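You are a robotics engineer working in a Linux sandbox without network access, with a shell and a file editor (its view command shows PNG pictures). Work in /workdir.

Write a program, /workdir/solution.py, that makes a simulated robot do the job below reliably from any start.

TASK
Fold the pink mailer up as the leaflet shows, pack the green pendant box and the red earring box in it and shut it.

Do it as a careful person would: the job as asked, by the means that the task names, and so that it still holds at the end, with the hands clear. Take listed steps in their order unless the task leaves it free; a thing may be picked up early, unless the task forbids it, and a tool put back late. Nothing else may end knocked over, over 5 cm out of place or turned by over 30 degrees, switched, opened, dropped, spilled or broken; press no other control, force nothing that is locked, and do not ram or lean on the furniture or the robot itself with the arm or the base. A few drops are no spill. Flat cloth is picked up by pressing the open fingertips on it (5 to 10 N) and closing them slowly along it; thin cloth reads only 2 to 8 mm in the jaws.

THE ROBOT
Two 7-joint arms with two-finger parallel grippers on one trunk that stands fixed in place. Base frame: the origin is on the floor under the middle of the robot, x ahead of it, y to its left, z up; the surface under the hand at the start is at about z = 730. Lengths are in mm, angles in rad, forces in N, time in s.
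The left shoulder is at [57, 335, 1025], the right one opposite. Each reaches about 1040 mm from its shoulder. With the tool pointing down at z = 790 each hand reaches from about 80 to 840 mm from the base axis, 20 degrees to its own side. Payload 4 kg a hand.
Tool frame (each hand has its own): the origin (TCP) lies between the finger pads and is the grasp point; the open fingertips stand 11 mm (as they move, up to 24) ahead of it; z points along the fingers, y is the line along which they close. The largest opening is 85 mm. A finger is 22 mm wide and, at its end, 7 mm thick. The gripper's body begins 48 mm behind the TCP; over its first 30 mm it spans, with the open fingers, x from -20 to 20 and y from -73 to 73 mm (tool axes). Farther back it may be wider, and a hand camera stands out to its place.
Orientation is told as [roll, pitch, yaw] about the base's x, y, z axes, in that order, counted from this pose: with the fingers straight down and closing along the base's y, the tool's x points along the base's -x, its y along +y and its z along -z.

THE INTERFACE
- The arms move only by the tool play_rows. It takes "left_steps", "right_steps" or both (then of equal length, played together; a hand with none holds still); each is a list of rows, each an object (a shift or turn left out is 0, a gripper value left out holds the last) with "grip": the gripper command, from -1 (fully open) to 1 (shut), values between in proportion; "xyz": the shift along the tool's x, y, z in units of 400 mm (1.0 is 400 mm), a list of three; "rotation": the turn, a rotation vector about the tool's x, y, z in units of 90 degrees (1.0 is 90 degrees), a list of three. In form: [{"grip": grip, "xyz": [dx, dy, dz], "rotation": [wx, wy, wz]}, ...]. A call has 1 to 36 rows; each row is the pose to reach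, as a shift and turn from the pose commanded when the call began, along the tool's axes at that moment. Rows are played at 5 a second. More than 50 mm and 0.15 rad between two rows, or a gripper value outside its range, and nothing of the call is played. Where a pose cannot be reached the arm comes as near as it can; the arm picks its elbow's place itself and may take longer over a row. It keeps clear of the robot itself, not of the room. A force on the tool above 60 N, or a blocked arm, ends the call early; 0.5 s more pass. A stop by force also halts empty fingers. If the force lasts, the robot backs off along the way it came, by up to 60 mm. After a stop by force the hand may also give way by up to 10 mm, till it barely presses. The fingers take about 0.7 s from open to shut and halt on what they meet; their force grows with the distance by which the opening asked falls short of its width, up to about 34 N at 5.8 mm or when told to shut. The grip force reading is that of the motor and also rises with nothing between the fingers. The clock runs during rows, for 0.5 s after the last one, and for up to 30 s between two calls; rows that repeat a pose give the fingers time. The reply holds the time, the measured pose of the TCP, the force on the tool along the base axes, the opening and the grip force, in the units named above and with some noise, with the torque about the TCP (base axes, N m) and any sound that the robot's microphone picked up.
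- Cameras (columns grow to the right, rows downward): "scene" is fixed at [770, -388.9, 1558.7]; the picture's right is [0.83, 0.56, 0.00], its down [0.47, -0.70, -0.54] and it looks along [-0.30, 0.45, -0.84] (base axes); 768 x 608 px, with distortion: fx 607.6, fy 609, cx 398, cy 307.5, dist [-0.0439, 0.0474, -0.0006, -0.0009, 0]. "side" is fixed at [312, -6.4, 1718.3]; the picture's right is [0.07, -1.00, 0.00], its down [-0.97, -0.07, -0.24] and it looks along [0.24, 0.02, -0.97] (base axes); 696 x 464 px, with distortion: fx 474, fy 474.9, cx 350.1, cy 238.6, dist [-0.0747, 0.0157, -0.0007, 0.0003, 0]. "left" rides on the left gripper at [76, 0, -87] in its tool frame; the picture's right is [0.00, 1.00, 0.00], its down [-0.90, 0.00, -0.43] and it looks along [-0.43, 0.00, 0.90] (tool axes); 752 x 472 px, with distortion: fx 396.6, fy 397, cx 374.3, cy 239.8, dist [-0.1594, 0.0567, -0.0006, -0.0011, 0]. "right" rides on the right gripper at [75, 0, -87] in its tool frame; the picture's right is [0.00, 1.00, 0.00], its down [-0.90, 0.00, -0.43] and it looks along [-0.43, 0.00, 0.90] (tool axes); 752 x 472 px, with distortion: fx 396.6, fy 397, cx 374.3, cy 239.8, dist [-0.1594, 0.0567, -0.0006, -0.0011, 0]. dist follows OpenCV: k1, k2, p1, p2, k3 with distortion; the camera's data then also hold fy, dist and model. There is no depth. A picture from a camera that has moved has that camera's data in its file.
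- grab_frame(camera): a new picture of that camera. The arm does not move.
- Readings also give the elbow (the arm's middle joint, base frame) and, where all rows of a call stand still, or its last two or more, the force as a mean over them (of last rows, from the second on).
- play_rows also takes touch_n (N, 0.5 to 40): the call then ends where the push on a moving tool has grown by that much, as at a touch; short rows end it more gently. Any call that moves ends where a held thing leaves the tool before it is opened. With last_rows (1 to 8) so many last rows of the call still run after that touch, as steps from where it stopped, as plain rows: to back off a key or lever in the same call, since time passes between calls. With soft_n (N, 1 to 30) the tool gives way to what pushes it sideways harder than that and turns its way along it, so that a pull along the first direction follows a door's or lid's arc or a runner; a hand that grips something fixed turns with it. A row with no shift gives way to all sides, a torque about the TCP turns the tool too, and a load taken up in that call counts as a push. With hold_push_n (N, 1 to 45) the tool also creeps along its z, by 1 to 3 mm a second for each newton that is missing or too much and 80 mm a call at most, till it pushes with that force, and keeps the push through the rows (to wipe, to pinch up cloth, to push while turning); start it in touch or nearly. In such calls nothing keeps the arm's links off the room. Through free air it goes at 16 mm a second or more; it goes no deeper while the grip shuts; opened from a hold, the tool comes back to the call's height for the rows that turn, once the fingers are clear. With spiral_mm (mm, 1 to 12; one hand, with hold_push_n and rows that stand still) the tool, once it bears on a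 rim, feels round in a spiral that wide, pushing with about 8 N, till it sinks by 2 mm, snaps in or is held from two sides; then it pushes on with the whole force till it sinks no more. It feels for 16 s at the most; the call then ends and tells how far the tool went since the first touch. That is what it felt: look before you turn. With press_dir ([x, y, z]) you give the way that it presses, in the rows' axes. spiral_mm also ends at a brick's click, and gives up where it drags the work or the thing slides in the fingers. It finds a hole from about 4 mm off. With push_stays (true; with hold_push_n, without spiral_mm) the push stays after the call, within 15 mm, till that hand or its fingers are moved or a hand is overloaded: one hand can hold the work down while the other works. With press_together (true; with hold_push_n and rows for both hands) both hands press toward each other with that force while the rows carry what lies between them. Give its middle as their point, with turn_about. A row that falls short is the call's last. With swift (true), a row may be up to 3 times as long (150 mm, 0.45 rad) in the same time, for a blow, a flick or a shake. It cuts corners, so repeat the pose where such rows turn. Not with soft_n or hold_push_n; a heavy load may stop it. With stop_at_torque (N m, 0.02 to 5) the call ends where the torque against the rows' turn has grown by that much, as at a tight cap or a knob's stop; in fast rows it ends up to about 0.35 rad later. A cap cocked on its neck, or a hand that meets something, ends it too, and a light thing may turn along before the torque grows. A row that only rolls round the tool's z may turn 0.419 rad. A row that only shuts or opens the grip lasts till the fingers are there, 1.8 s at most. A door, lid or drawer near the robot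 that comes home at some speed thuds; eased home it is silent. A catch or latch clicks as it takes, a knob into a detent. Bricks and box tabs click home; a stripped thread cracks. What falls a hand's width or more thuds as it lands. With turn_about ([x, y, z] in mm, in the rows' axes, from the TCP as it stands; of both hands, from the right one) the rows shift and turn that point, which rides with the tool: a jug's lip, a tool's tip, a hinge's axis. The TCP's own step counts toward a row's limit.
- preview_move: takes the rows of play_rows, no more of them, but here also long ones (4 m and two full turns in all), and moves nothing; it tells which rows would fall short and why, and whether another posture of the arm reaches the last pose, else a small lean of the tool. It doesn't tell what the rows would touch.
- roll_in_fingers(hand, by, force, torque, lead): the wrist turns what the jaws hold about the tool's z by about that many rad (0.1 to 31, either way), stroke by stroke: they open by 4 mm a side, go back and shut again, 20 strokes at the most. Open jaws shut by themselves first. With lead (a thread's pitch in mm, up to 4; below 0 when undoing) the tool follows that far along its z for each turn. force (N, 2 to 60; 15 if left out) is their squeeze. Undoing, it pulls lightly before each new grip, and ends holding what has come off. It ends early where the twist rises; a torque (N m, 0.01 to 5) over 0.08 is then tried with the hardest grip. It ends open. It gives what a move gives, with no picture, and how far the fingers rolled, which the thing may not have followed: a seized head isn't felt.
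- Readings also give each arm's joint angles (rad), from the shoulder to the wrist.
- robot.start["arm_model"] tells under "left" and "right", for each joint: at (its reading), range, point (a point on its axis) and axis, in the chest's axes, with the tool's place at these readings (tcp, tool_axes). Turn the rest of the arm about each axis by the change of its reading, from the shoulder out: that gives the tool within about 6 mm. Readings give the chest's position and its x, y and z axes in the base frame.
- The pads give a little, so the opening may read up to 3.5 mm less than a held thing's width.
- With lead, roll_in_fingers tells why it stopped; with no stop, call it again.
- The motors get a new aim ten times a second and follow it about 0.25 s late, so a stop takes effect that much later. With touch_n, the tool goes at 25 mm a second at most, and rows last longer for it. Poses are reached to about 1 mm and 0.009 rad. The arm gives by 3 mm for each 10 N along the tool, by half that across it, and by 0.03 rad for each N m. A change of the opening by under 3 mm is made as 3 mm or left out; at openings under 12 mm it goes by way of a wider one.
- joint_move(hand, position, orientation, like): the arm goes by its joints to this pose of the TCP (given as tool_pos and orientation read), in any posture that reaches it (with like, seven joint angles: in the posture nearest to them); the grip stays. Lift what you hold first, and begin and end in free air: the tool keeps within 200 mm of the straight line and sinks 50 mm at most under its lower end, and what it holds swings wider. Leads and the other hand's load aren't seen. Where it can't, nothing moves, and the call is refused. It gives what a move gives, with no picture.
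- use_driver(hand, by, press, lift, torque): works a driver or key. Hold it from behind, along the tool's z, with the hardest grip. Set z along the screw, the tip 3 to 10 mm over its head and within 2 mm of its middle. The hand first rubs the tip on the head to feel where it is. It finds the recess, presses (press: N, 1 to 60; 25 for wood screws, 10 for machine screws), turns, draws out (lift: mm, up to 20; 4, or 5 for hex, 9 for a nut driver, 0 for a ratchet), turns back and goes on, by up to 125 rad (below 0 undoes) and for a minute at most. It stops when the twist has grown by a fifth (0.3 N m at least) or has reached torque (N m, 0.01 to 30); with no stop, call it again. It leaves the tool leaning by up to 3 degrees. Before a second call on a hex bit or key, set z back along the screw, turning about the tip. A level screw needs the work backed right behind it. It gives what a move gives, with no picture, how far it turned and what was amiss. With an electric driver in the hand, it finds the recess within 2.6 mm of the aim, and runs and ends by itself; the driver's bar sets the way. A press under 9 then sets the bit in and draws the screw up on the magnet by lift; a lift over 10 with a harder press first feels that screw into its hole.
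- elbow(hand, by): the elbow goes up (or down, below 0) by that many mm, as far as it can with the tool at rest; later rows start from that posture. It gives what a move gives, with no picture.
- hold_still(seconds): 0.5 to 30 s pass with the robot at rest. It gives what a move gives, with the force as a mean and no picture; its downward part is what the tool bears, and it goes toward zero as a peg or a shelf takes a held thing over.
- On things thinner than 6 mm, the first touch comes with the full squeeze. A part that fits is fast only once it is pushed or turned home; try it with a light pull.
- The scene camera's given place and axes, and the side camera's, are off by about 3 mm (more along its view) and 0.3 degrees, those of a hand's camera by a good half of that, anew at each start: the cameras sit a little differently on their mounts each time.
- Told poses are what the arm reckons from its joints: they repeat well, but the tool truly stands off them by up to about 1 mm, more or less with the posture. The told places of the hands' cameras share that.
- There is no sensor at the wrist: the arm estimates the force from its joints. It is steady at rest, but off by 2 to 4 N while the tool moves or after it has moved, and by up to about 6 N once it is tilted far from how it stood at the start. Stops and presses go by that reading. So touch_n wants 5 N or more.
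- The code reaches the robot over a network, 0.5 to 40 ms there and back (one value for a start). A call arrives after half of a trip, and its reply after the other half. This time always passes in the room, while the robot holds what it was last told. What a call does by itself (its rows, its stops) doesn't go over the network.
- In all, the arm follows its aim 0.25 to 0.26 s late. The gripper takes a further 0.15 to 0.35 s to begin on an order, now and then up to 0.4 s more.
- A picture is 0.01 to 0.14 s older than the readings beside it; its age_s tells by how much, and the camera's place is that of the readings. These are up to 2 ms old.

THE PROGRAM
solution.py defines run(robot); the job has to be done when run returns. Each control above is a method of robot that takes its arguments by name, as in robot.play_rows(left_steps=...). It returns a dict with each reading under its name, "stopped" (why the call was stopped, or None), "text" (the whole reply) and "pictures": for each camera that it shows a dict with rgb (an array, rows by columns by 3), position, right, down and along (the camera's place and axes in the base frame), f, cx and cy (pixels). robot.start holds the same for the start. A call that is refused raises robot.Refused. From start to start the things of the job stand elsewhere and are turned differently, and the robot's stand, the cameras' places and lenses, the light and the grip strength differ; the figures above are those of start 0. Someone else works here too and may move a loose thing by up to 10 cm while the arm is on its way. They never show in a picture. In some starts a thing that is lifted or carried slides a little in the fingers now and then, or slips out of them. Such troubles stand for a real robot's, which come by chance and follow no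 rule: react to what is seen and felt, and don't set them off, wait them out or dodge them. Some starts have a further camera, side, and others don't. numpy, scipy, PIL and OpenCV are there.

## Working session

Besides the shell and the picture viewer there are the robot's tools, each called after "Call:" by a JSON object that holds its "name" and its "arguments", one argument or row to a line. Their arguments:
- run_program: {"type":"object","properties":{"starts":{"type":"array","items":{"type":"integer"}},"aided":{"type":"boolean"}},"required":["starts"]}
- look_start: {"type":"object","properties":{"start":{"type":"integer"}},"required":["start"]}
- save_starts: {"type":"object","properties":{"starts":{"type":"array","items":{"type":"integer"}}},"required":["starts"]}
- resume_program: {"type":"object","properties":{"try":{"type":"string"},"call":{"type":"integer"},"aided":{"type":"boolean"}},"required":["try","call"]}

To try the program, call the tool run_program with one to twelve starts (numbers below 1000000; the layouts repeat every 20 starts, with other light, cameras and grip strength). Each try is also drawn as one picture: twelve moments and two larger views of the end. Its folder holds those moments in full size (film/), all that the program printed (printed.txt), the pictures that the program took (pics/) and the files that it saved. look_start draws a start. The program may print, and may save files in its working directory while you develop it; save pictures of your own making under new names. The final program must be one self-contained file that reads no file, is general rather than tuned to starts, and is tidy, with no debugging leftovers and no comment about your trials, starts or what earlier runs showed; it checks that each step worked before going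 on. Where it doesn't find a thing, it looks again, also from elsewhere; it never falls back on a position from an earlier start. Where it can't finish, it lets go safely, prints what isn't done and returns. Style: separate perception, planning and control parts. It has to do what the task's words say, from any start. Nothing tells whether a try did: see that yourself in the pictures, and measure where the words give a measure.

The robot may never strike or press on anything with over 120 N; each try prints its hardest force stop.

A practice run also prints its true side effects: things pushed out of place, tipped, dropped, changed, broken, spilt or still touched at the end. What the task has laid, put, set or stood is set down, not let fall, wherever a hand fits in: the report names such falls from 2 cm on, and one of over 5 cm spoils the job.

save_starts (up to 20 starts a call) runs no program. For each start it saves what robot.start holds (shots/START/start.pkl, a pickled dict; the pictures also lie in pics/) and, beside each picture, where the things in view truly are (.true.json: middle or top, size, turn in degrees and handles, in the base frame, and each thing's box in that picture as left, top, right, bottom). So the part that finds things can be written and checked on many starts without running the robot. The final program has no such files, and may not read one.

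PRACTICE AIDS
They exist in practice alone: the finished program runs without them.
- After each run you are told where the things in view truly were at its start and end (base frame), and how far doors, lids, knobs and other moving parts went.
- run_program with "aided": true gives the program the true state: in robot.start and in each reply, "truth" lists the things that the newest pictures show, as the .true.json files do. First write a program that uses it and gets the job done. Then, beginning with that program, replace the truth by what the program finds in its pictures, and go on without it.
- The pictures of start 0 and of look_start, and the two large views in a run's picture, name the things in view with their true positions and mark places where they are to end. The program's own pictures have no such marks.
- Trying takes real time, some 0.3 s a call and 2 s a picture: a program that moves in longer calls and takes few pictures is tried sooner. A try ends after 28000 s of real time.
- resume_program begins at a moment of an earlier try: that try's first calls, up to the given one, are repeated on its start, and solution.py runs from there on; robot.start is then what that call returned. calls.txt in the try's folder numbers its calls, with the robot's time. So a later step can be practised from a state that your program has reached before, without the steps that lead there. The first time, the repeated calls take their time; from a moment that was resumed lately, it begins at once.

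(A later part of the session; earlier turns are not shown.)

Call:
{"name": "run_program", "arguments": {
  "starts": [272,273,274,275,276,277,278,279,280,281,282,285]
}}

```text
start 272: the program ran to its end; ended at 696 s after 348 calls; force stops 0; side effects: none; picture: runs/072_start272/film.png
truly, at the start (base frame, mm): pink mailer middle [411.0, 172.0, 731.0], turned -97.0 degrees; green pendant box middle [640.0, -38.0, 740.0], turned -66.0 degrees; pink mailer inside top [415.0, 172.0, 733.0], turned -97.0 degrees; red earring box middle [519.0, -9.0, 741.0], turned -90.0 degrees; folded teal t-shirt middle [465.0, -152.0, 760.0], turned -89.0 degrees; pink mailer left outer wall middle [425.0, 288.0, 731.0], turned to -0.0 degrees (shut 90.0, open 0.0); pink mailer left wall top middle [429.0, 323.0, 731.0], turned to 0.0 degrees (shut 90.0, open 0.0); folded teal t-shirt middle [473.0, -148.0, 740.0], turned -91.0 degrees; pink mailer left inner wall middle [433.0, 358.0, 731.0], turned to 0.0 degrees (shut 90.0, open 0.0); pink mailer left back ear middle [508.0, 266.0, 731.0], turned to 0.0 degrees (shut 90.0, open 0.0); pink mailer left front ear middle [339.0, 285.0, 731.0], turned to -0.0 degrees (shut 90.0, open 0.0); pink mailer right inner wall middle [390.0, -13.0, 731.0], turned to 0.0 degrees (shut 90.0, open 0.0); pink mailer back wall middle [498.0, 162.0, 731.0], turned to -0.0 degrees (shut 90.0, open 0.0); pink mailer left lid wing middle [593.0, 248.0, 731.0], turned to 0.0 degrees (shut 90.0, open 0.0); pink mailer right wall top middle [394.0, 22.0, 731.0], turned to 0.0 degrees (shut 90.0, open 0.0); pink mailer front wall middle [326.0, 182.0, 731.0], turned to 0.0 degrees (shut 90.0, open 0.0)
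truly, at the end (base frame, mm): pink mailer middle [413.0, 213.0, 731.0], turned -89.0 degrees; green pendant box middle [416.0, 248.0, 743.0], turned -88.0 degrees; pink mailer inside top [417.0, 213.0, 733.0], turned -89.0 degrees; red earring box middle [415.0, 178.0, 744.0], turned 1.0 degrees; pink mailer right wall top middle [415.0, 133.0, 796.0], turned to 92.8 degrees (shut 90.0, open 0.0); pink mailer right outer wall middle [415.0, 129.0, 764.0], turned to 89.6 degrees (shut 90.0, open 0.0); pink mailer left wall top middle [412.0, 293.0, 796.0], turned to 92.6 degrees (shut 90.0, open 0.0); pink mailer right front ear middle [384.0, 132.0, 763.0], turned to 89.5 degrees (shut 90.0, open 0.0); pink mailer right inner wall middle [415.0, 136.0, 764.0], turned to 86.6 degrees (shut 90.0, open 0.0); pink mailer right lid wing middle [416.0, 142.0, 770.0], turned to 92.9 degrees (shut 90.0, open 0.0); pink mailer right back ear middle [444.0, 133.0, 762.0], turned to 89.5 degrees (shut 90.0, open 0.0); pink mailer left front ear middle [381.0, 292.0, 763.0], turned to 89.5 degrees (shut 90.0, open 0.0); pink mailer left outer wall middle [412.0, 296.0, 764.0], turned to 89.6 degrees (shut 90.0, open 0.0); pink mailer left inner wall middle [412.0, 289.0, 764.0], turned to 86.7 degrees (shut 90.0, open 0.0); pink mailer left lid wing middle [413.0, 284.0, 770.0], turned to 91.5 degrees (shut 90.0, open 0.0); pink mailer left back ear middle [441.0, 293.0, 762.0], turned to 89.5 degrees (shut 90.0, open 0.0)
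truly, parts that move: pink mailer left outer wall turns from 90 (shut) to 0 (open) degrees: -0 at the start, -0 to 90.4 on the way, 89.6 at the end; pink mailer left wall top turns from 90 (shut) to 0 (open) degrees: 0 at the start, -5.5 to 96.7 on the way, 92.6 at the end; pink mailer left inner wall turns from 90 (shut) to 0 (open) degrees: 0 at the start, 0 to 109.5 on the way, 86.7 at the end; pink mailer left back ear turns from 90 (shut) to 0 (open) degrees: 0 at the start, -27.9 to 151.9 on the way, 89.5 at the end; pink mailer left front ear turns from 90 (shut) to 0 (open) degrees: -0 at the start, -40.6 to 158.6 on the way, 89.5 at the end; pink mailer right inner wall turns from 90 (shut) to 0 (open) degrees: 0 at the start, 0 to 108.5 on the way, 86.6 at the end; pink mailer back wall turns from 90 (shut) to 0 (open) degrees: -0 at the start, -0 to 148.4 on the way, 91.2 at the end; pink mailer left lid wing turns from 90 (shut) to 0 (open) degrees: 0 at the start, 0 to 156.9 on the way, 91.5 at the end
The mailer is folded, packed and shut.

start 273: the program ran to its end; ended at 705 s after 349 calls; force stops 0; side effects: none; picture: runs/072_start273/film.png
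truly, at the start (base frame, mm): pink mailer middle [385.0, 91.0, 731.0], turned -105.0 degrees; green pendant box middle [627.0, -141.0, 740.0], turned -95.0 degrees; pink mailer inside top [389.0, 90.0, 733.0], turned -105.0 degrees; red earring box middle [492.0, -140.0, 741.0], turned -72.0 degrees; pink mailer left back ear middle [493.0, 170.0, 731.0], turned to 0.0 degrees (shut 90.0, open 0.0); folded teal t-shirt middle [465.0, -301.0, 760.0], turned -89.0 degrees; pink mailer left wall top middle [423.0, 238.0, 731.0], turned to 0.0 degrees (shut 90.0, open 0.0); pink mailer left outer wall middle [414.0, 204.0, 731.0], turned to -0.0 degrees (shut 90.0, open 0.0); pink mailer left lid wing middle [575.0, 141.0, 731.0], turned to 0.0 degrees (shut 90.0, open 0.0); pink mailer left inner wall middle [432.0, 272.0, 731.0], turned to 0.0 degrees (shut 90.0, open 0.0); folded teal t-shirt middle [473.0, -298.0, 740.0], turned -91.0 degrees; pink mailer back wall middle [469.0, 70.0, 731.0], turned to -0.0 degrees (shut 90.0, open 0.0); pink mailer lid middle [551.0, 48.0, 731.0], turned to -0.0 degrees (shut 90.0, open 0.0); pink mailer left front ear middle [329.0, 213.0, 731.0], turned to -0.0 degrees (shut 90.0, open 0.0); pink mailer tuck flap middle [629.0, 28.0, 731.0], turned to -0.0 degrees (shut 90.0, open 0.0); pink mailer front wall middle [301.0, 113.0, 731.0], turned to 0.0 degrees (shut 90.0, open 0.0)
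truly, at the end (base frame, mm): pink mailer middle [400.0, 73.0, 731.0], turned -90.0 degrees; green pendant box middle [401.0, 112.0, 743.0], turned -90.0 degrees; pink mailer inside top [404.0, 73.0, 733.0], turned -90.0 degrees; red earring box middle [401.0, 39.0, 744.0], turned -1.0 degrees; pink mailer right wall top middle [400.0, -7.0, 796.0], turned to 93.0 degrees (shut 90.0, open 0.0); pink mailer right outer wall middle [400.0, -10.0, 764.0], turned to 89.6 degrees (shut 90.0, open 0.0); pink mailer left wall top middle [400.0, 153.0, 796.0], turned to 92.4 degrees (shut 90.0, open 0.0); pink mailer right front ear middle [369.0, -7.0, 763.0], turned to 89.5 degrees (shut 90.0, open 0.0); pink mailer right inner wall middle [400.0, -3.0, 764.0], turned to 86.3 degrees (shut 90.0, open 0.0); pink mailer right lid wing middle [401.0, 2.0, 770.0], turned to 92.5 degrees (shut 90.0, open 0.0); pink mailer right back ear middle [429.0, -7.0, 762.0], turned to 89.5 degrees (shut 90.0, open 0.0); pink mailer left front ear middle [369.0, 153.0, 763.0], turned to 89.5 degrees (shut 90.0, open 0.0); pink mailer left outer wall middle [400.0, 157.0, 764.0], turned to 89.6 degrees (shut 90.0, open 0.0); pink mailer left inner wall middle [400.0, 150.0, 764.0], turned to 86.9 degrees (shut 90.0, open 0.0); pink mailer left lid wing middle [401.0, 144.0, 770.0], turned to 92.4 degrees (shut 90.0, open 0.0); pink mailer left back ear middle [429.0, 153.0, 762.0], turned to 89.5 degrees (shut 90.0, open 0.0)
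truly, parts that move: pink mailer left back ear turns from 90 (shut) to 0 (open) degrees: 0 at the start, -27.8 to 153.2 on the way, 89.5 at the end; pink mailer left wall top turns from 90 (shut) to 0 (open) degrees: 0 at the start, -5 to 94.1 on the way, 92.4 at the end; pink mailer left outer wall turns from 90 (shut) to 0 (open) degrees: -0 at the start, -0.2 to 90.4 on the way, 89.6 at the end; pink mailer left lid wing turns from 90 (shut) to 0 (open) degrees: 0 at the start, 0 to 158.5 on the way, 92.4 at the end; pink mailer left inner wall turns from 90 (shut) to 0 (open) degrees: 0 at the start, 0 to 109.6 on the way, 86.9 at the end; pink mailer back wall turns from 90 (shut) to 0 (open) degrees: -0 at the start, -0.1 to 148.3 on the way, 91.2 at the end; pink mailer lid turns from 90 (shut) to 0 (open) degrees: -0 at the start, -4.6 to 91.4 on the way, 91.4 at the end; pink mailer left front ear turns from 90 (shut) to 0 (open) degrees: -0 at the start, -38.3 to 156.7 on the way, 89.5 at the end
The mailer is folded, packed and shut.

start 274: the program ran to its end; ended at 720 s after 362 calls; force stops 0; side effects: none; picture: runs/072_start274/film.png
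truly, at the start (base frame, mm): pink mailer middle [411.0, 156.0, 731.0], turned -110.0 degrees; green pendant box middle [628.0, -97.0, 740.0], turned -84.0 degrees; pink mailer inside top [415.0, 154.0, 733.0], turned -110.0 degrees; red earring box middle [542.0, -78.0, 741.0], turned -119.0 degrees; pink mailer left inner wall middle [474.0, 332.0, 731.0], turned to 0.0 degrees (shut 90.0, open 0.0); pink mailer left wall top middle [462.0, 299.0, 731.0], turned to 0.0 degrees (shut 90.0, open 0.0); folded teal t-shirt middle [465.0, -252.0, 760.0], turned -89.0 degrees; pink mailer left outer wall middle [450.0, 265.0, 731.0], turned to -0.0 degrees (shut 90.0, open 0.0); pink mailer left back ear middle [526.0, 225.0, 731.0], turned to 0.0 degrees (shut 90.0, open 0.0); folded teal t-shirt middle [473.0, -248.0, 740.0], turned -91.0 degrees; pink mailer left front ear middle [366.0, 282.0, 731.0], turned to -0.0 degrees (shut 90.0, open 0.0); blue t-shirt middle [588.0, 552.0, 757.0], its own corners (two of the hem, then the upper outer ends) [[636.0, 607.0, 769.0], [638.0, 456.0, 736.0], [492.0, 537.0, 735.0], [619.0, 626.0, 761.0]], the middle of its top edge [633.0, 618.0, 736.0], 25% lying open; pink mailer left lid wing middle [605.0, 189.0, 731.0], turned to 0.0 degrees (shut 90.0, open 0.0); shirt tray middle [490.0, 544.0, 750.0], turned -90.0 degrees; purple t-shirt middle [396.0, 535.0, 754.0], its own corners (two of the hem, then the upper outer ends) [[352.0, 557.0, 735.0], [384.0, 553.0, 736.0], [334.0, 566.0, 737.0], [427.0, 481.0, 735.0]], the middle of its top edge [404.0, 604.0, 736.0], 28% lying open; pink mailer right inner wall middle [349.0, -21.0, 731.0], turned to 0.0 degrees (shut 90.0, open 0.0)
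truly, at the end (base frame, mm): pink mailer middle [408.0, 119.0, 731.0], turned -90.0 degrees; green pendant box middle [407.0, 154.0, 743.0], turned -89.0 degrees; pink mailer inside top [412.0, 119.0, 733.0], turned -90.0 degrees; red earring box middle [409.0, 81.0, 744.0], turned -90.0 degrees; pink mailer right wall top middle [408.0, 39.0, 796.0], turned to 92.8 degrees (shut 90.0, open 0.0); pink mailer right outer wall middle [408.0, 36.0, 764.0], turned to 89.6 degrees (shut 90.0, open 0.0); pink mailer left wall top middle [408.0, 199.0, 796.0], turned to 92.8 degrees (shut 90.0, open 0.0); pink mailer right front ear middle [378.0, 39.0, 763.0], turned to 89.5 degrees (shut 90.0, open 0.0); pink mailer right lid wing middle [410.0, 48.0, 770.0], turned to 91.8 degrees (shut 90.0, open 0.0); pink mailer right inner wall middle [408.0, 43.0, 764.0], turned to 86.6 degrees (shut 90.0, open 0.0); pink mailer right back ear middle [438.0, 39.0, 762.0], turned to 89.5 degrees (shut 90.0, open 0.0); pink mailer left front ear middle [377.0, 199.0, 763.0], turned to 89.5 degrees (shut 90.0, open 0.0); pink mailer left outer wall middle [408.0, 203.0, 764.0], turned to 89.6 degrees (shut 90.0, open 0.0); pink mailer left inner wall middle [408.0, 196.0, 764.0], turned to 86.6 degrees (shut 90.0, open 0.0); pink mailer left lid wing middle [409.0, 190.0, 770.0], turned to 92.8 degrees (shut 90.0, open 0.0); pink mailer left back ear middle [437.0, 200.0, 762.0], turned to 89.5 degrees (shut 90.0, open 0.0)
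truly, parts that move: pink mailer left inner wall turns from 90 (shut) to 0 (open) degrees: 0 at the start, 0 to 109.6 on the way, 86.6 at the end; pink mailer left wall top turns from 90 (shut) to 0 (open) degrees: 0 at the start, -5.4 to 97.8 on the way, 92.8 at the end; pink mailer left outer wall turns from 90 (shut) to 0 (open) degrees: -0 at the start, -0 to 90.4 on the way, 89.6 at the end; pink mailer left back ear turns from 90 (shut) to 0 (open) degrees: 0 at the start, -28.1 to 150.3 on the way, 89.5 at the end; pink mailer left front ear turns from 90 (shut) to 0 (open) degrees: -0 at the start, -36.1 to 160.8 on the way, 89.5 at the end; pink mailer left lid wing turns from 90 (shut) to 0 (open) degrees: 0 at the start, 0 to 159.4 on the way, 92.8 at the end; pink mailer right inner wall turns from 90 (shut) to 0 (open) degrees: 0 at the start, 0 to 109.2 on the way, 86.6 at the end; pink mailer right back ear turns from 90 (shut) to 0 (open) degrees: 0 at the start, -28.1 to 154.3 on the way, 89.5 at the end
The mailer is folded, packed and shut.

start 275: the program ran to its end; ended at 713 s after 356 calls; force stops 0; side effects: none; picture: runs/072_start275/film.png
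truly, at the start (base frame, mm): pink mailer middle [429.0, 189.0, 731.0], turned -119.0 degrees; green pendant box middle [641.0, -97.0, 740.0], turned -109.0 degrees; pink mailer inside top [432.0, 187.0, 733.0], turned -119.0 degrees; red earring box middle [490.0, -102.0, 741.0], turned -91.0 degrees; folded teal t-shirt middle [465.0, -251.0, 760.0], turned -89.0 degrees; folded teal t-shirt middle [473.0, -248.0, 740.0], turned -91.0 degrees; pink mailer right lid wing middle [531.0, 21.0, 731.0], turned to 0.0 degrees (shut 90.0, open 0.0); pink mailer left inner wall middle [520.0, 352.0, 731.0], turned to 0.0 degrees (shut 90.0, open 0.0); pink mailer left wall top middle [503.0, 321.0, 731.0], turned to 0.0 degrees (shut 90.0, open 0.0); pink mailer left outer wall middle [485.0, 290.0, 731.0], turned to -0.0 degrees (shut 90.0, open 0.0); pink mailer right back ear middle [452.0, 57.0, 731.0], turned to 0.0 degrees (shut 90.0, open 0.0); pink mailer left front ear middle [405.0, 321.0, 731.0], turned to -0.0 degrees (shut 90.0, open 0.0); pink mailer left back ear middle [554.0, 238.0, 731.0], turned to 0.0 degrees (shut 90.0, open 0.0); pink mailer tuck flap middle [649.0, 65.0, 731.0], turned to -0.0 degrees (shut 90.0, open 0.0); blue t-shirt middle [587.0, 552.0, 757.0], its own corners (two of the hem, then the upper outer ends) [[636.0, 607.0, 769.0], [638.0, 456.0, 736.0], [492.0, 537.0, 735.0], [619.0, 626.0, 761.0]], the middle of its top edge [633.0, 618.0, 736.0], 25% lying open; pink mailer right inner wall middle [337.0, 26.0, 731.0], turned to 0.0 degrees (shut 90.0, open 0.0)
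truly, at the end (base frame, mm): pink mailer middle [414.0, 123.0, 731.0], turned -91.0 degrees; green pendant box middle [417.0, 157.0, 743.0], turned -92.0 degrees; pink mailer inside top [418.0, 123.0, 733.0], turned -91.0 degrees; red earring box middle [419.0, 86.0, 744.0], turned -2.0 degrees; pink mailer right wall top middle [412.0, 43.0, 796.0], turned to 92.3 degrees (shut 90.0, open 0.0); pink mailer right outer wall middle [412.0, 40.0, 764.0], turned to 89.6 degrees (shut 90.0, open 0.0); pink mailer left wall top middle [416.0, 203.0, 796.0], turned to 92.8 degrees (shut 90.0, open 0.0); pink mailer right inner wall middle [412.0, 47.0, 764.0], turned to 87.1 degrees (shut 90.0, open 0.0); pink mailer right lid wing middle [414.0, 52.0, 770.0], turned to 92.7 degrees (shut 90.0, open 0.0); pink mailer right front ear middle [382.0, 44.0, 763.0], turned to 89.5 degrees (shut 90.0, open 0.0); pink mailer right back ear middle [441.0, 42.0, 762.0], turned to 89.5 degrees (shut 90.0, open 0.0); pink mailer left front ear middle [385.0, 204.0, 763.0], turned to 89.5 degrees (shut 90.0, open 0.0); pink mailer left outer wall middle [416.0, 207.0, 764.0], turned to 89.6 degrees (shut 90.0, open 0.0); pink mailer left inner wall middle [416.0, 199.0, 764.0], turned to 86.6 degrees (shut 90.0, open 0.0); pink mailer left lid wing middle [417.0, 194.0, 770.0], turned to 92.1 degrees (shut 90.0, open 0.0); pink mailer left back ear middle [445.0, 202.0, 762.0], turned to 89.5 degrees (shut 90.0, open 0.0)
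truly, parts that move: pink mailer right lid wing turns from 90 (shut) to 0 (open) degrees: 0 at the start, -0.4 to 159.1 on the way, 92.7 at the end; pink mailer left inner wall turns from 90 (shut) to 0 (open) degrees: 0 at the start, 0 to 109.6 on the way, 86.6 at the end; pink mailer left wall top turns from 90 (shut) to 0 (open) degrees: 0 at the start, -5.3 to 97.6 on the way, 92.8 at the end; pink mailer left outer wall turns from 90 (shut) to 0 (open) degrees: -0 at the start, -0 to 90.4 on the way, 89.6 at the end; pink mailer right back ear turns from 90 (shut) to 0 (open) degrees: 0 at the start, -27.8 to 159.8 on the way, 89.5 at the end; pink mailer left front ear turns from 90 (shut) to 0 (open) degrees: -0 at the start, -39.6 to 158 on the way, 89.5 at the end; pink mailer left back ear turns from 90 (shut) to 0 (open) degrees: 0 at the start, -27.8 to 152.9 on the way, 89.5 at the end; pink mailer tuck flap turns from 90 (shut) to 0 (open) degrees: -0 at the start, -0 to 127.7 on the way, 88.3 at the end
The mailer is folded, packed and shut.

start 276: the program ran to its end; ended at 763 s after 384 calls; force stops 0; side effects: none; picture: runs/072_start276/film.png
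truly, at the start (base frame, mm): pink mailer middle [543.0, 122.0, 731.0], turned -102.0 degrees; green pendant box middle [735.0, -193.0, 740.0], turned -95.0 degrees; pink mailer inside top [547.0, 122.0, 733.0], turned -102.0 degrees; red earring box middle [609.0, -150.0, 741.0], turned -97.0 degrees; pink mailer left front ear middle [481.0, 241.0, 731.0], turned to -0.0 degrees (shut 90.0, open 0.0); pink mailer left outer wall middle [567.0, 236.0, 731.0], turned to -0.0 degrees (shut 90.0, open 0.0); pink mailer left wall top middle [574.0, 271.0, 731.0], turned to 0.0 degrees (shut 90.0, open 0.0); pink mailer front wall middle [459.0, 140.0, 731.0], turned to 0.0 degrees (shut 90.0, open 0.0); pink mailer left inner wall middle [581.0, 306.0, 731.0], turned to 0.0 degrees (shut 90.0, open 0.0); folded teal t-shirt middle [565.0, -301.0, 760.0], turned -89.0 degrees; folded teal t-shirt middle [573.0, -298.0, 740.0], turned -91.0 degrees; pink mailer left back ear middle [648.0, 207.0, 731.0], turned to 0.0 degrees (shut 90.0, open 0.0); pink mailer back wall middle [628.0, 105.0, 731.0], turned to -0.0 degrees (shut 90.0, open 0.0); pink mailer right inner wall middle [505.0, -61.0, 731.0], turned to 0.0 degrees (shut 90.0, open 0.0); purple t-shirt middle [496.0, 485.0, 754.0], its own corners (two of the hem, then the upper outer ends) [[452.0, 507.0, 735.0], [484.0, 503.0, 736.0], [434.0, 516.0, 737.0], [527.0, 432.0, 735.0]], the middle of its top edge [503.0, 554.0, 736.0], 28% lying open; pink mailer right front ear middle [439.0, 38.0, 731.0], turned to -0.0 degrees (shut 90.0, open 0.0)
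truly, at the end (base frame, mm): pink mailer middle [432.0, 68.0, 731.0], turned -91.0 degrees; green pendant box middle [432.0, 105.0, 743.0], turned -90.0 degrees; pink mailer inside top [436.0, 68.0, 733.0], turned -91.0 degrees; red earring box middle [433.0, 32.0, 744.0], turned 0.0 degrees; pink mailer right wall top middle [430.0, -12.0, 796.0], turned to 93.0 degrees (shut 90.0, open 0.0); pink mailer right outer wall middle [430.0, -15.0, 764.0], turned to 89.6 degrees (shut 90.0, open 0.0); pink mailer left wall top middle [433.0, 148.0, 796.0], turned to 92.6 degrees (shut 90.0, open 0.0); pink mailer right inner wall middle [430.0, -8.0, 764.0], turned to 86.3 degrees (shut 90.0, open 0.0); pink mailer right front ear middle [400.0, -12.0, 763.0], turned to 89.5 degrees (shut 90.0, open 0.0); pink mailer right lid wing middle [432.0, -3.0, 770.0], turned to 92.5 degrees (shut 90.0, open 0.0); pink mailer right back ear middle [460.0, -13.0, 762.0], turned to 89.5 degrees (shut 90.0, open 0.0); pink mailer left front ear middle [403.0, 149.0, 763.0], turned to 89.5 degrees (shut 90.0, open 0.0); pink mailer left outer wall middle [433.0, 152.0, 764.0], turned to 89.6 degrees (shut 90.0, open 0.0); pink mailer left inner wall middle [433.0, 144.0, 764.0], turned to 86.7 degrees (shut 90.0, open 0.0); pink mailer left lid wing middle [434.0, 139.0, 770.0], turned to 91.7 degrees (shut 90.0, open 0.0); pink mailer left back ear middle [463.0, 148.0, 762.0], turned to 89.5 degrees (shut 90.0, open 0.0)
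truly, parts that move: pink mailer left front ear turns from 90 (shut) to 0 (open) degrees: -0 at the start, -35 to 158.7 on the way, 89.5 at the end; pink mailer left outer wall turns from 90 (shut) to 0 (open) degrees: -0 at the start, -0.3 to 90.4 on the way, 89.6 at the end; pink mailer left wall top turns from 90 (shut) to 0 (open) degrees: 0 at the start, -3.2 to 97.4 on the way, 92.6 at the end; pink mailer front wall turns from 90 (shut) to 0 (open) degrees: 0 at the start, 0 to 150.5 on the way, 89.2 at the end; pink mailer left inner wall turns from 90 (shut) to 0 (open) degrees: 0 at the start, 0 to 110.4 on the way, 86.7 at the end; pink mailer left back ear turns from 90 (shut) to 0 (open) degrees: 0 at the start, -27.8 to 153.4 on the way, 89.5 at the end; pink mailer back wall turns from 90 (shut) to 0 (open) degrees: -0 at the start, -0 to 148.3 on the way, 91.2 at the end; pink mailer right inner wall turns from 90 (shut) to 0 (open) degrees: 0 at the start, -0.2 to 109.7 on the way, 86.3 at the end
The mailer is folded, packed and shut.

start 277: the program ran to its end; ended at 713 s after 349 calls; force stops 0; side effects: none; picture: runs/072_start277/film.png
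truly, at the start (base frame, mm): pink mailer middle [368.0, 122.0, 731.0], turned -120.0 degrees; green pendant box middle [641.0, -136.0, 740.0], turned -96.0 degrees; pink mailer inside top [371.0, 120.0, 733.0], turned -120.0 degrees; red earring box middle [502.0, -151.0, 741.0], turned -109.0 degrees; pink mailer left wall top middle [443.0, 254.0, 731.0], turned to 0.0 degrees (shut 90.0, open 0.0); pink mailer left inner wall middle [460.0, 285.0, 731.0], turned to 0.0 degrees (shut 90.0, open 0.0); pink mailer left back ear middle [493.0, 170.0, 731.0], turned to 0.0 degrees (shut 90.0, open 0.0); pink mailer left outer wall middle [425.0, 223.0, 731.0], turned to -0.0 degrees (shut 90.0, open 0.0); folded teal t-shirt middle [465.0, -302.0, 760.0], turned -89.0 degrees; pink mailer right lid wing middle [469.0, -46.0, 731.0], turned to 0.0 degrees (shut 90.0, open 0.0); folded teal t-shirt middle [473.0, -298.0, 740.0], turned -91.0 degrees; pink mailer left lid wing middle [564.0, 121.0, 731.0], turned to 0.0 degrees (shut 90.0, open 0.0); pink mailer left front ear middle [345.0, 254.0, 731.0], turned to -0.0 degrees (shut 90.0, open 0.0); pink mailer back wall middle [443.0, 79.0, 731.0], turned to -0.0 degrees (shut 90.0, open 0.0); pink mailer tuck flap middle [587.0, -3.0, 731.0], turned to -0.0 degrees (shut 90.0, open 0.0); pink mailer lid middle [517.0, 37.0, 731.0], turned to -0.0 degrees (shut 90.0, open 0.0)
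truly, at the end (base frame, mm): pink mailer middle [414.0, 71.0, 731.0], turned -91.0 degrees; green pendant box middle [417.0, 108.0, 743.0], turned -91.0 degrees; pink mailer inside top [418.0, 71.0, 733.0], turned -91.0 degrees; red earring box middle [416.0, 37.0, 744.0], turned -1.0 degrees; pink mailer right wall top middle [413.0, -9.0, 796.0], turned to 93.1 degrees (shut 90.0, open 0.0); pink mailer right outer wall middle [413.0, -12.0, 764.0], turned to 89.6 degrees (shut 90.0, open 0.0); pink mailer left wall top middle [416.0, 152.0, 796.0], turned to 92.5 degrees (shut 90.0, open 0.0); pink mailer right inner wall middle [413.0, -5.0, 764.0], turned to 86.3 degrees (shut 90.0, open 0.0); pink mailer right lid wing middle [414.0, 1.0, 770.0], turned to 93.4 degrees (shut 90.0, open 0.0); pink mailer right front ear middle [382.0, -8.0, 763.0], turned to 89.5 degrees (shut 90.0, open 0.0); pink mailer right back ear middle [442.0, -9.0, 762.0], turned to 89.5 degrees (shut 90.0, open 0.0); pink mailer left front ear middle [385.0, 152.0, 763.0], turned to 89.5 degrees (shut 90.0, open 0.0); pink mailer left outer wall middle [416.0, 155.0, 764.0], turned to 89.6 degrees (shut 90.0, open 0.0); pink mailer left inner wall middle [416.0, 148.0, 764.0], turned to 86.9 degrees (shut 90.0, open 0.0); pink mailer left lid wing middle [417.0, 142.0, 770.0], turned to 92.3 degrees (shut 90.0, open 0.0); pink mailer left back ear middle [445.0, 151.0, 762.0], turned to 89.5 degrees (shut 90.0, open 0.0)
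truly, parts that move: pink mailer left wall top turns from 90 (shut) to 0 (open) degrees: 0 at the start, -5.1 to 94.8 on the way, 92.5 at the end; pink mailer left inner wall turns from 90 (shut) to 0 (open) degrees: 0 at the start, 0 to 109.7 on the way, 86.9 at the end; pink mailer left back ear turns from 90 (shut) to 0 (open) degrees: 0 at the start, -27.3 to 156.2 on the way, 89.5 at the end; pink mailer left outer wall turns from 90 (shut) to 0 (open) degrees: -0 at the start, -0.1 to 90.4 on the way, 89.6 at the end; pink mailer right lid wing turns from 90 (shut) to 0 (open) degrees: 0 at the start, -0.5 to 160.1 on the way, 93.4 at the end; pink mailer left lid wing turns from 90 (shut) to 0 (open) degrees: 0 at the start, 0 to 158.5 on the way, 92.3 at the end; pink mailer left front ear turns from 90 (shut) to 0 (open) degrees: -0 at the start, -38.3 to 153.1 on the way, 89.5 at the end; pink mailer back wall turns from 90 (shut) to 0 (open) degrees: -0 at the start, -0 to 147.8 on the way, 91.2 at the end
The mailer is folded, packed and shut.

start 278: the program ran to its end; ended at 706 s after 353 calls; force stops 0; side effects: none; picture: runs/072_start278/film.png
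truly, at the start (base frame, mm): pink mailer middle [426.0, 125.0, 731.0], turned -84.0 degrees; green pendant box middle [702.0, -121.0, 740.0], turned -113.0 degrees; pink mailer inside top [430.0, 125.0, 733.0], turned -84.0 degrees; red earring box middle [562.0, -76.0, 741.0], turned -82.0 degrees; folded teal t-shirt middle [515.0, -252.0, 760.0], turned -89.0 degrees; folded teal t-shirt middle [523.0, -248.0, 740.0], turned -91.0 degrees; pink mailer left back ear middle [500.0, 237.0, 731.0], turned to 0.0 degrees (shut 90.0, open 0.0); pink mailer back wall middle [512.0, 134.0, 731.0], turned to -0.0 degrees (shut 90.0, open 0.0); pink mailer right inner wall middle [445.0, -61.0, 731.0], turned to 0.0 degrees (shut 90.0, open 0.0); pink mailer left lid wing middle [586.0, 238.0, 731.0], turned to 0.0 degrees (shut 90.0, open 0.0); pink mailer left outer wall middle [414.0, 240.0, 731.0], turned to -0.0 degrees (shut 90.0, open 0.0); pink mailer lid middle [596.0, 143.0, 731.0], turned to -0.0 degrees (shut 90.0, open 0.0); pink mailer left wall top middle [410.0, 276.0, 731.0], turned to 0.0 degrees (shut 90.0, open 0.0); pink mailer right wall top middle [442.0, -26.0, 731.0], turned to 0.0 degrees (shut 90.0, open 0.0); pink mailer left inner wall middle [406.0, 311.0, 731.0], turned to 0.0 degrees (shut 90.0, open 0.0); pink mailer left front ear middle [330.0, 219.0, 731.0], turned to -0.0 degrees (shut 90.0, open 0.0)
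truly, at the end (base frame, mm): pink mailer middle [386.0, 112.0, 731.0], turned -91.0 degrees; green pendant box middle [387.0, 145.0, 743.0], turned -91.0 degrees; pink mailer inside top [390.0, 112.0, 733.0], turned -91.0 degrees; red earring box middle [385.0, 75.0, 744.0], turned -1.0 degrees; pink mailer right wall top middle [385.0, 31.0, 796.0], turned to 92.9 degrees (shut 90.0, open 0.0); pink mailer right outer wall middle [385.0, 28.0, 764.0], turned to 89.6 degrees (shut 90.0, open 0.0); pink mailer left wall top middle [388.0, 192.0, 796.0], turned to 92.9 degrees (shut 90.0, open 0.0); pink mailer right inner wall middle [385.0, 35.0, 764.0], turned to 86.4 degrees (shut 90.0, open 0.0); pink mailer right lid wing middle [386.0, 41.0, 770.0], turned to 92.7 degrees (shut 90.0, open 0.0); pink mailer right front ear middle [354.0, 32.0, 763.0], turned to 89.5 degrees (shut 90.0, open 0.0); pink mailer right back ear middle [414.0, 31.0, 762.0], turned to 89.5 degrees (shut 90.0, open 0.0); pink mailer left front ear middle [357.0, 192.0, 763.0], turned to 89.5 degrees (shut 90.0, open 0.0); pink mailer left outer wall middle [388.0, 195.0, 764.0], turned to 89.6 degrees (shut 90.0, open 0.0); pink mailer left inner wall middle [388.0, 188.0, 764.0], turned to 86.5 degrees (shut 90.0, open 0.0); pink mailer left lid wing middle [389.0, 183.0, 770.0], turned to 91.7 degrees (shut 90.0, open 0.0); pink mailer left back ear middle [417.0, 191.0, 762.0], turned to 89.5 degrees (shut 90.0, open 0.0)
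truly, parts that move: pink mailer left back ear turns from 90 (shut) to 0 (open) degrees: 0 at the start, -27.9 to 148.7 on the way, 89.5 at the end; pink mailer back wall turns from 90 (shut) to 0 (open) degrees: -0 at the start, -0 to 148.4 on the way, 91.1 at the end; pink mailer right inner wall turns from 90 (shut) to 0 (open) degrees: 0 at the start, 0 to 109 on the way, 86.4 at the end; pink mailer left lid wing turns from 90 (shut) to 0 (open) degrees: 0 at the start, 0 to 157.7 on the way, 91.7 at the end; pink mailer left outer wall turns from 90 (shut) to 0 (open) degrees: -0 at the start, -0.2 to 90.4 on the way, 89.6 at the end; pink mailer lid turns from 90 (shut) to 0 (open) degrees: -0 at the start, -5.1 to 91.4 on the way, 91.4 at the end; pink mailer left wall top turns from 90 (shut) to 0 (open) degrees: 0 at the start, -3.4 to 98.6 on the way, 92.9 at the end; pink mailer right wall top turns from 90 (shut) to 0 (open) degrees: 0 at the start, -3.4 to 99.9 on the way, 92.9 at the end
The mailer is folded, packed and shut.

start 279: the program ran to its end; ended at 763 s after 389 calls; force stops 0; side effects: none; picture: runs/072_start279/film.png
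truly, at the start (base frame, mm): pink mailer middle [361.0, 263.0, 731.0], turned -111.0 degrees; green pendant box middle [603.0, 28.0, 740.0], turned -83.0 degrees; pink mailer inside top [365.0, 262.0, 733.0], turned -111.0 degrees; red earring box middle [494.0, 23.0, 741.0], turned -90.0 degrees; pink flannel middle [609.0, -423.0, 749.0], its own corners [[602.0, -442.0, 731.0], [640.0, -513.0, 731.0], [664.0, -470.0, 749.0], [532.0, -363.0, 731.0]], 23% lying open; pink mailer left inner wall middle [427.0, 438.0, 731.0], turned to 0.0 degrees (shut 90.0, open 0.0); pink mailer left wall top middle [415.0, 405.0, 731.0], turned to 0.0 degrees (shut 90.0, open 0.0); yellow duster middle [370.0, -438.0, 742.0], its own corners [[471.0, -392.0, 739.0], [443.0, -459.0, 737.0], [286.0, -507.0, 731.0], [272.0, -371.0, 731.0]], 40% lying open; pink mailer left outer wall middle [402.0, 372.0, 731.0], turned to -0.0 degrees (shut 90.0, open 0.0); pink mailer left back ear middle [478.0, 330.0, 731.0], turned to 0.0 degrees (shut 90.0, open 0.0); pink mailer left front ear middle [318.0, 391.0, 731.0], turned to -0.0 degrees (shut 90.0, open 0.0); pink mailer left lid wing middle [556.0, 293.0, 731.0], turned to 0.0 degrees (shut 90.0, open 0.0); purple t-shirt middle [396.0, 635.0, 754.0], its own corners (two of the hem, then the upper outer ends) [[352.0, 657.0, 735.0], [384.0, 653.0, 736.0], [334.0, 666.0, 737.0], [427.0, 581.0, 735.0]], the middle of its top edge [404.0, 704.0, 736.0], 28% lying open; pink mailer back wall middle [442.0, 233.0, 731.0], turned to -0.0 degrees (shut 90.0, open 0.0); shirt tray middle [490.0, 644.0, 750.0], turned -90.0 degrees; pink mailer front wall middle [281.0, 294.0, 731.0], turned to 0.0 degrees (shut 90.0, open 0.0)
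truly, at the end (base frame, mm): pink mailer middle [412.0, 208.0, 731.0], turned -90.0 degrees; green pendant box middle [413.0, 241.0, 743.0], turned -89.0 degrees; pink mailer inside top [416.0, 208.0, 733.0], turned -90.0 degrees; red earring box middle [417.0, 169.0, 744.0], turned -90.0 degrees; pink mailer right wall top middle [413.0, 128.0, 796.0], turned to 92.6 degrees (shut 90.0, open 0.0); pink mailer left wall top middle [412.0, 288.0, 796.0], turned to 92.9 degrees (shut 90.0, open 0.0); pink mailer right outer wall middle [413.0, 124.0, 764.0], turned to 89.6 degrees (shut 90.0, open 0.0); pink mailer right front ear middle [382.0, 127.0, 763.0], turned to 89.5 degrees (shut 90.0, open 0.0); pink mailer right lid wing middle [414.0, 136.0, 770.0], turned to 91.0 degrees (shut 90.0, open 0.0); pink mailer right inner wall middle [413.0, 131.0, 764.0], turned to 86.7 degrees (shut 90.0, open 0.0); pink mailer right back ear middle [442.0, 128.0, 762.0], turned to 89.5 degrees (shut 90.0, open 0.0); pink mailer left front ear middle [381.0, 288.0, 763.0], turned to 89.5 degrees (shut 90.0, open 0.0); pink mailer left outer wall middle [412.0, 291.0, 764.0], turned to 89.6 degrees (shut 90.0, open 0.0); pink mailer left inner wall middle [412.0, 284.0, 764.0], turned to 86.5 degrees (shut 90.0, open 0.0); pink mailer left lid wing middle [413.0, 278.0, 770.0], turned to 93.9 degrees (shut 90.0, open 0.0); folded teal t-shirt middle [465.0, -152.0, 760.0], turned -89.0 degrees
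truly, parts that move: pink mailer left inner wall turns from 90 (shut) to 0 (open) degrees: 0 at the start, 0 to 109.3 on the way, 86.5 at the end; pink mailer left wall top turns from 90 (shut) to 0 (open) degrees: 0 at the start, -4.9 to 99.5 on the way, 92.9 at the end; pink mailer left outer wall turns from 90 (shut) to 0 (open) degrees: -0 at the start, -0 to 90.4 on the way, 89.6 at the end; pink mailer left back ear turns from 90 (shut) to 0 (open) degrees: 0 at the start, -27.8 to 151.4 on the way, 89.5 at the end; pink mailer left front ear turns from 90 (shut) to 0 (open) degrees: -0 at the start, -39.4 to 158 on the way, 89.5 at the end; pink mailer left lid wing turns from 90 (shut) to 0 (open) degrees: 0 at the start, 0 to 160.9 on the way, 93.9 at the end; pink mailer back wall turns from 90 (shut) to 0 (open) degrees: -0 at the start, -0 to 148.3 on the way, 91.2 at the end; pink mailer front wall turns from 90 (shut) to 0 (open) degrees: 0 at the start, 0 to 151.6 on the way, 89.2 at the end
The mailer is folded, packed and shut.

start 280: the program ran to its end; ended at 700 s after 350 calls; force stops 0; side effects: none; picture: runs/072_start280/film.png
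truly, at the start (base frame, mm): pink mailer middle [476.0, 122.0, 731.0], turned -133.0 degrees; green pendant box middle [685.0, -174.0, 740.0], turned -107.0 degrees; pink mailer inside top [479.0, 119.0, 733.0], turned -133.0 degrees; red earring box middle [548.0, -150.0, 741.0], turned -92.0 degrees; folded teal t-shirt middle [515.0, -301.0, 760.0], turned -89.0 degrees; folded teal t-shirt middle [523.0, -298.0, 740.0], turned -91.0 degrees; pink mailer right lid wing middle [535.0, -66.0, 731.0], turned to 0.0 degrees (shut 90.0, open 0.0); pink mailer front wall middle [414.0, 181.0, 731.0], turned to 0.0 degrees (shut 90.0, open 0.0); pink mailer right front ear middle [343.0, 105.0, 731.0], turned to -0.0 degrees (shut 90.0, open 0.0); pink mailer left front ear middle [486.0, 256.0, 731.0], turned to -0.0 degrees (shut 90.0, open 0.0); pink mailer right back ear middle [467.0, -12.0, 731.0], turned to 0.0 degrees (shut 90.0, open 0.0); pink mailer right outer wall middle [396.0, 38.0, 731.0], turned to -0.0 degrees (shut 90.0, open 0.0); pink mailer left outer wall middle [556.0, 206.0, 731.0], turned to -0.0 degrees (shut 90.0, open 0.0); pink mailer back wall middle [539.0, 62.0, 731.0], turned to -0.0 degrees (shut 90.0, open 0.0); pink mailer tuck flap middle [660.0, -52.0, 731.0], turned to -0.0 degrees (shut 90.0, open 0.0); pink mailer right wall top middle [372.0, 12.0, 731.0], turned to 0.0 degrees (shut 90.0, open 0.0)
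truly, at the end (base frame, mm): pink mailer middle [388.0, 69.0, 731.0], turned -90.0 degrees; green pendant box middle [389.0, 107.0, 743.0], turned -90.0 degrees; pink mailer inside top [392.0, 69.0, 733.0], turned -90.0 degrees; red earring box middle [391.0, 34.0, 744.0], turned 0.0 degrees; pink mailer right wall top middle [388.0, -11.0, 796.0], turned to 93.0 degrees (shut 90.0, open 0.0); pink mailer right outer wall middle [388.0, -14.0, 764.0], turned to 89.6 degrees (shut 90.0, open 0.0); pink mailer left wall top middle [388.0, 149.0, 796.0], turned to 92.6 degrees (shut 90.0, open 0.0); pink mailer right front ear middle [357.0, -11.0, 763.0], turned to 89.5 degrees (shut 90.0, open 0.0); pink mailer right lid wing middle [389.0, -2.0, 770.0], turned to 92.3 degrees (shut 90.0, open 0.0); pink mailer right inner wall middle [388.0, -7.0, 764.0], turned to 86.4 degrees (shut 90.0, open 0.0); pink mailer right back ear middle [417.0, -11.0, 762.0], turned to 89.5 degrees (shut 90.0, open 0.0); pink mailer left front ear middle [357.0, 149.0, 763.0], turned to 89.5 degrees (shut 90.0, open 0.0); pink mailer left outer wall middle [388.0, 153.0, 764.0], turned to 89.6 degrees (shut 90.0, open 0.0); pink mailer left inner wall middle [388.0, 146.0, 764.0], turned to 86.8 degrees (shut 90.0, open 0.0); pink mailer left lid wing middle [389.0, 140.0, 770.0], turned to 92.4 degrees (shut 90.0, open 0.0); pink mailer left back ear middle [417.0, 149.0, 762.0], turned to 89.5 degrees (shut 90.0, open 0.0)
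truly, parts that move: pink mailer right lid wing turns from 90 (shut) to 0 (open) degrees: 0 at the start, -0.3 to 158.3 on the way, 92.3 at the end; pink mailer front wall turns from 90 (shut) to 0 (open) degrees: 0 at the start, 0 to 151 on the way, 89.2 at the end; pink mailer right front ear turns from 90 (shut) to 0 (open) degrees: -0 at the start, -37.2 to 159 on the way, 89.5 at the end; pink mailer left front ear turns from 90 (shut) to 0 (open) degrees: -0 at the start, -37.2 to 158.3 on the way, 89.5 at the end; pink mailer right back ear turns from 90 (shut) to 0 (open) degrees: 0 at the start, -27.7 to 156.3 on the way, 89.5 at the end; pink mailer right outer wall turns from 90 (shut) to 0 (open) degrees: -0 at the start, -0.1 to 90.4 on the way, 89.6 at the end; pink mailer left outer wall turns from 90 (shut) to 0 (open) degrees: -0 at the start, -0.1 to 90.4 on the way, 89.6 at the end; pink mailer back wall turns from 90 (shut) to 0 (open) degrees: -0 at the start, -0.1 to 148 on the way, 91.2 at the end
The mailer is folded, packed and shut.

start 281: the program ran to its end; ended at 770 s after 397 calls; force stops 0; side effects: none; picture: runs/072_start281/film.png
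truly, at the start (base frame, mm): pink mailer middle [406.0, 69.0, 731.0], turned -117.0 degrees; green pendant box middle [649.0, -180.0, 740.0], turned -78.0 degrees; pink mailer inside top [410.0, 68.0, 733.0], turned -117.0 degrees; red earring box middle [519.0, -159.0, 741.0], turned -90.0 degrees; folded teal t-shirt middle [465.0, -301.0, 760.0], turned -89.0 degrees; folded teal t-shirt middle [473.0, -298.0, 740.0], turned -91.0 degrees; pink mailer left wall top middle [476.0, 204.0, 731.0], turned to 0.0 degrees (shut 90.0, open 0.0); pink mailer left inner wall middle [492.0, 236.0, 731.0], turned to 0.0 degrees (shut 90.0, open 0.0); pink mailer right lid wing middle [515.0, -95.0, 731.0], turned to 0.0 degrees (shut 90.0, open 0.0); pink mailer left outer wall middle [460.0, 172.0, 731.0], turned to -0.0 degrees (shut 90.0, open 0.0); pink mailer left back ear middle [530.0, 123.0, 731.0], turned to 0.0 degrees (shut 90.0, open 0.0); pink mailer right back ear middle [434.0, -62.0, 731.0], turned to 0.0 degrees (shut 90.0, open 0.0); pink mailer left front ear middle [378.0, 201.0, 731.0], turned to -0.0 degrees (shut 90.0, open 0.0); pink mailer left lid wing middle [603.0, 76.0, 731.0], turned to 0.0 degrees (shut 90.0, open 0.0); pink mailer back wall middle [483.0, 30.0, 731.0], turned to -0.0 degrees (shut 90.0, open 0.0); pink mailer right inner wall middle [321.0, -97.0, 731.0], turned to 0.0 degrees (shut 90.0, open 0.0)
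truly, at the end (base frame, mm): pink mailer middle [411.0, 69.0, 731.0], turned -92.0 degrees; green pendant box middle [414.0, 105.0, 743.0], turned -91.0 degrees; pink mailer inside top [415.0, 69.0, 733.0], turned -92.0 degrees; red earring box middle [414.0, 32.0, 744.0], turned -3.0 degrees; pink mailer right wall top middle [408.0, -11.0, 796.0], turned to 93.1 degrees (shut 90.0, open 0.0); pink mailer right outer wall middle [408.0, -15.0, 764.0], turned to 89.6 degrees (shut 90.0, open 0.0); pink mailer left wall top middle [414.0, 149.0, 796.0], turned to 92.7 degrees (shut 90.0, open 0.0); pink mailer right inner wall middle [409.0, -8.0, 764.0], turned to 86.3 degrees (shut 90.0, open 0.0); pink mailer right lid wing middle [410.0, -2.0, 770.0], turned to 93.2 degrees (shut 90.0, open 0.0); pink mailer right front ear middle [378.0, -10.0, 763.0], turned to 89.5 degrees (shut 90.0, open 0.0); pink mailer right back ear middle [438.0, -12.0, 762.0], turned to 89.5 degrees (shut 90.0, open 0.0); pink mailer left front ear middle [383.0, 150.0, 763.0], turned to 89.5 degrees (shut 90.0, open 0.0); pink mailer left outer wall middle [414.0, 152.0, 764.0], turned to 89.6 degrees (shut 90.0, open 0.0); pink mailer left inner wall middle [414.0, 145.0, 764.0], turned to 86.7 degrees (shut 90.0, open 0.0); pink mailer left lid wing middle [415.0, 140.0, 770.0], turned to 92.3 degrees (shut 90.0, open 0.0); pink mailer left back ear middle [443.0, 148.0, 762.0], turned to 89.5 degrees (shut 90.0, open 0.0)
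truly, parts that move: pink mailer left wall top turns from 90 (shut) to 0 (open) degrees: 0 at the start, -5.4 to 98.1 on the way, 92.7 at the end; pink mailer left inner wall turns from 90 (shut) to 0 (open) degrees: 0 at the start, 0 to 109.5 on the way, 86.7 at the end; pink mailer right lid wing turns from 90 (shut) to 0 (open) degrees: 0 at the start, -0.3 to 160.2 on the way, 93.2 at the end; pink mailer left outer wall turns from 90 (shut) to 0 (open) degrees: -0 at the start, -0.1 to 90.4 on the way, 89.6 at the end; pink mailer left back ear turns from 90 (shut) to 0 (open) degrees: 0 at the start, -26.8 to 154.7 on the way, 89.5 at the end; pink mailer right back ear turns from 90 (shut) to 0 (open) degrees: 0 at the start, -26.8 to 160.4 on the way, 89.5 at the end; pink mailer left front ear turns from 90 (shut) to 0 (open) degrees: -0 at the start, -40.7 to 155.7 on the way, 89.5 at the end; pink mailer left lid wing turns from 90 (shut) to 0 (open) degrees: 0 at the start, 0 to 158.3 on the way, 92.3 at the end
The mailer is folded, packed and shut.

start 282: the program ran to its end; ended at 766 s after 385 calls; force stops 0; side effects: none; picture: runs/072_start282/film.png
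truly, at the start (base frame, mm): pink mailer middle [532.0, 44.0, 731.0], turned -85.0 degrees; green pendant box middle [741.0, -229.0, 740.0], turned -79.0 degrees; pink mailer inside top [536.0, 45.0, 733.0], turned -85.0 degrees; red earring box middle [641.0, -183.0, 741.0], turned -93.0 degrees; pink mailer left outer wall middle [521.0, 160.0, 731.0], turned to -0.0 degrees (shut 90.0, open 0.0); pink mailer left wall top middle [518.0, 196.0, 731.0], turned to 0.0 degrees (shut 90.0, open 0.0); pink mailer left back ear middle [607.0, 155.0, 731.0], turned to 0.0 degrees (shut 90.0, open 0.0); pink mailer left front ear middle [438.0, 140.0, 731.0], turned to -0.0 degrees (shut 90.0, open 0.0); pink mailer left inner wall middle [515.0, 231.0, 731.0], turned to 0.0 degrees (shut 90.0, open 0.0); pink mailer back wall middle [618.0, 52.0, 731.0], turned to -0.0 degrees (shut 90.0, open 0.0); pink mailer front wall middle [446.0, 37.0, 731.0], turned to 0.0 degrees (shut 90.0, open 0.0); pink mailer left lid wing middle [694.0, 155.0, 731.0], turned to 0.0 degrees (shut 90.0, open 0.0); pink mailer lid middle [702.0, 60.0, 731.0], turned to -0.0 degrees (shut 90.0, open 0.0); pink mailer right outer wall middle [542.0, -71.0, 731.0], turned to -0.0 degrees (shut 90.0, open 0.0); folded teal t-shirt middle [565.0, -351.0, 760.0], turned -89.0 degrees; pink mailer right back ear middle [626.0, -51.0, 731.0], turned to 0.0 degrees (shut 90.0, open 0.0)
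truly, at the end (base frame, mm): pink mailer middle [431.0, 30.0, 731.0], turned -91.0 degrees; green pendant box middle [433.0, 66.0, 743.0], turned -92.0 degrees; pink mailer inside top [435.0, 30.0, 733.0], turned -91.0 degrees; red earring box middle [433.0, -4.0, 744.0], turned -91.0 degrees; pink mailer right wall top middle [429.0, -50.0, 796.0], turned to 93.0 degrees (shut 90.0, open 0.0); pink mailer right outer wall middle [429.0, -53.0, 764.0], turned to 89.6 degrees (shut 90.0, open 0.0); pink mailer left wall top middle [433.0, 110.0, 796.0], turned to 92.5 degrees (shut 90.0, open 0.0); pink mailer right inner wall middle [429.0, -46.0, 764.0], turned to 86.4 degrees (shut 90.0, open 0.0); pink mailer right lid wing middle [430.0, -41.0, 770.0], turned to 93.1 degrees (shut 90.0, open 0.0); pink mailer right front ear middle [398.0, -49.0, 763.0], turned to 89.5 degrees (shut 90.0, open 0.0); pink mailer right back ear middle [458.0, -51.0, 762.0], turned to 89.5 degrees (shut 90.0, open 0.0); pink mailer left front ear middle [402.0, 111.0, 763.0], turned to 89.5 degrees (shut 90.0, open 0.0); pink mailer left outer wall middle [433.0, 114.0, 764.0], turned to 89.6 degrees (shut 90.0, open 0.0); pink mailer left inner wall middle [433.0, 107.0, 764.0], turned to 86.9 degrees (shut 90.0, open 0.0); pink mailer left lid wing middle [434.0, 101.0, 770.0], turned to 93.3 degrees (shut 90.0, open 0.0); pink mailer left back ear middle [462.0, 110.0, 762.0], turned to 89.5 degrees (shut 90.0, open 0.0)
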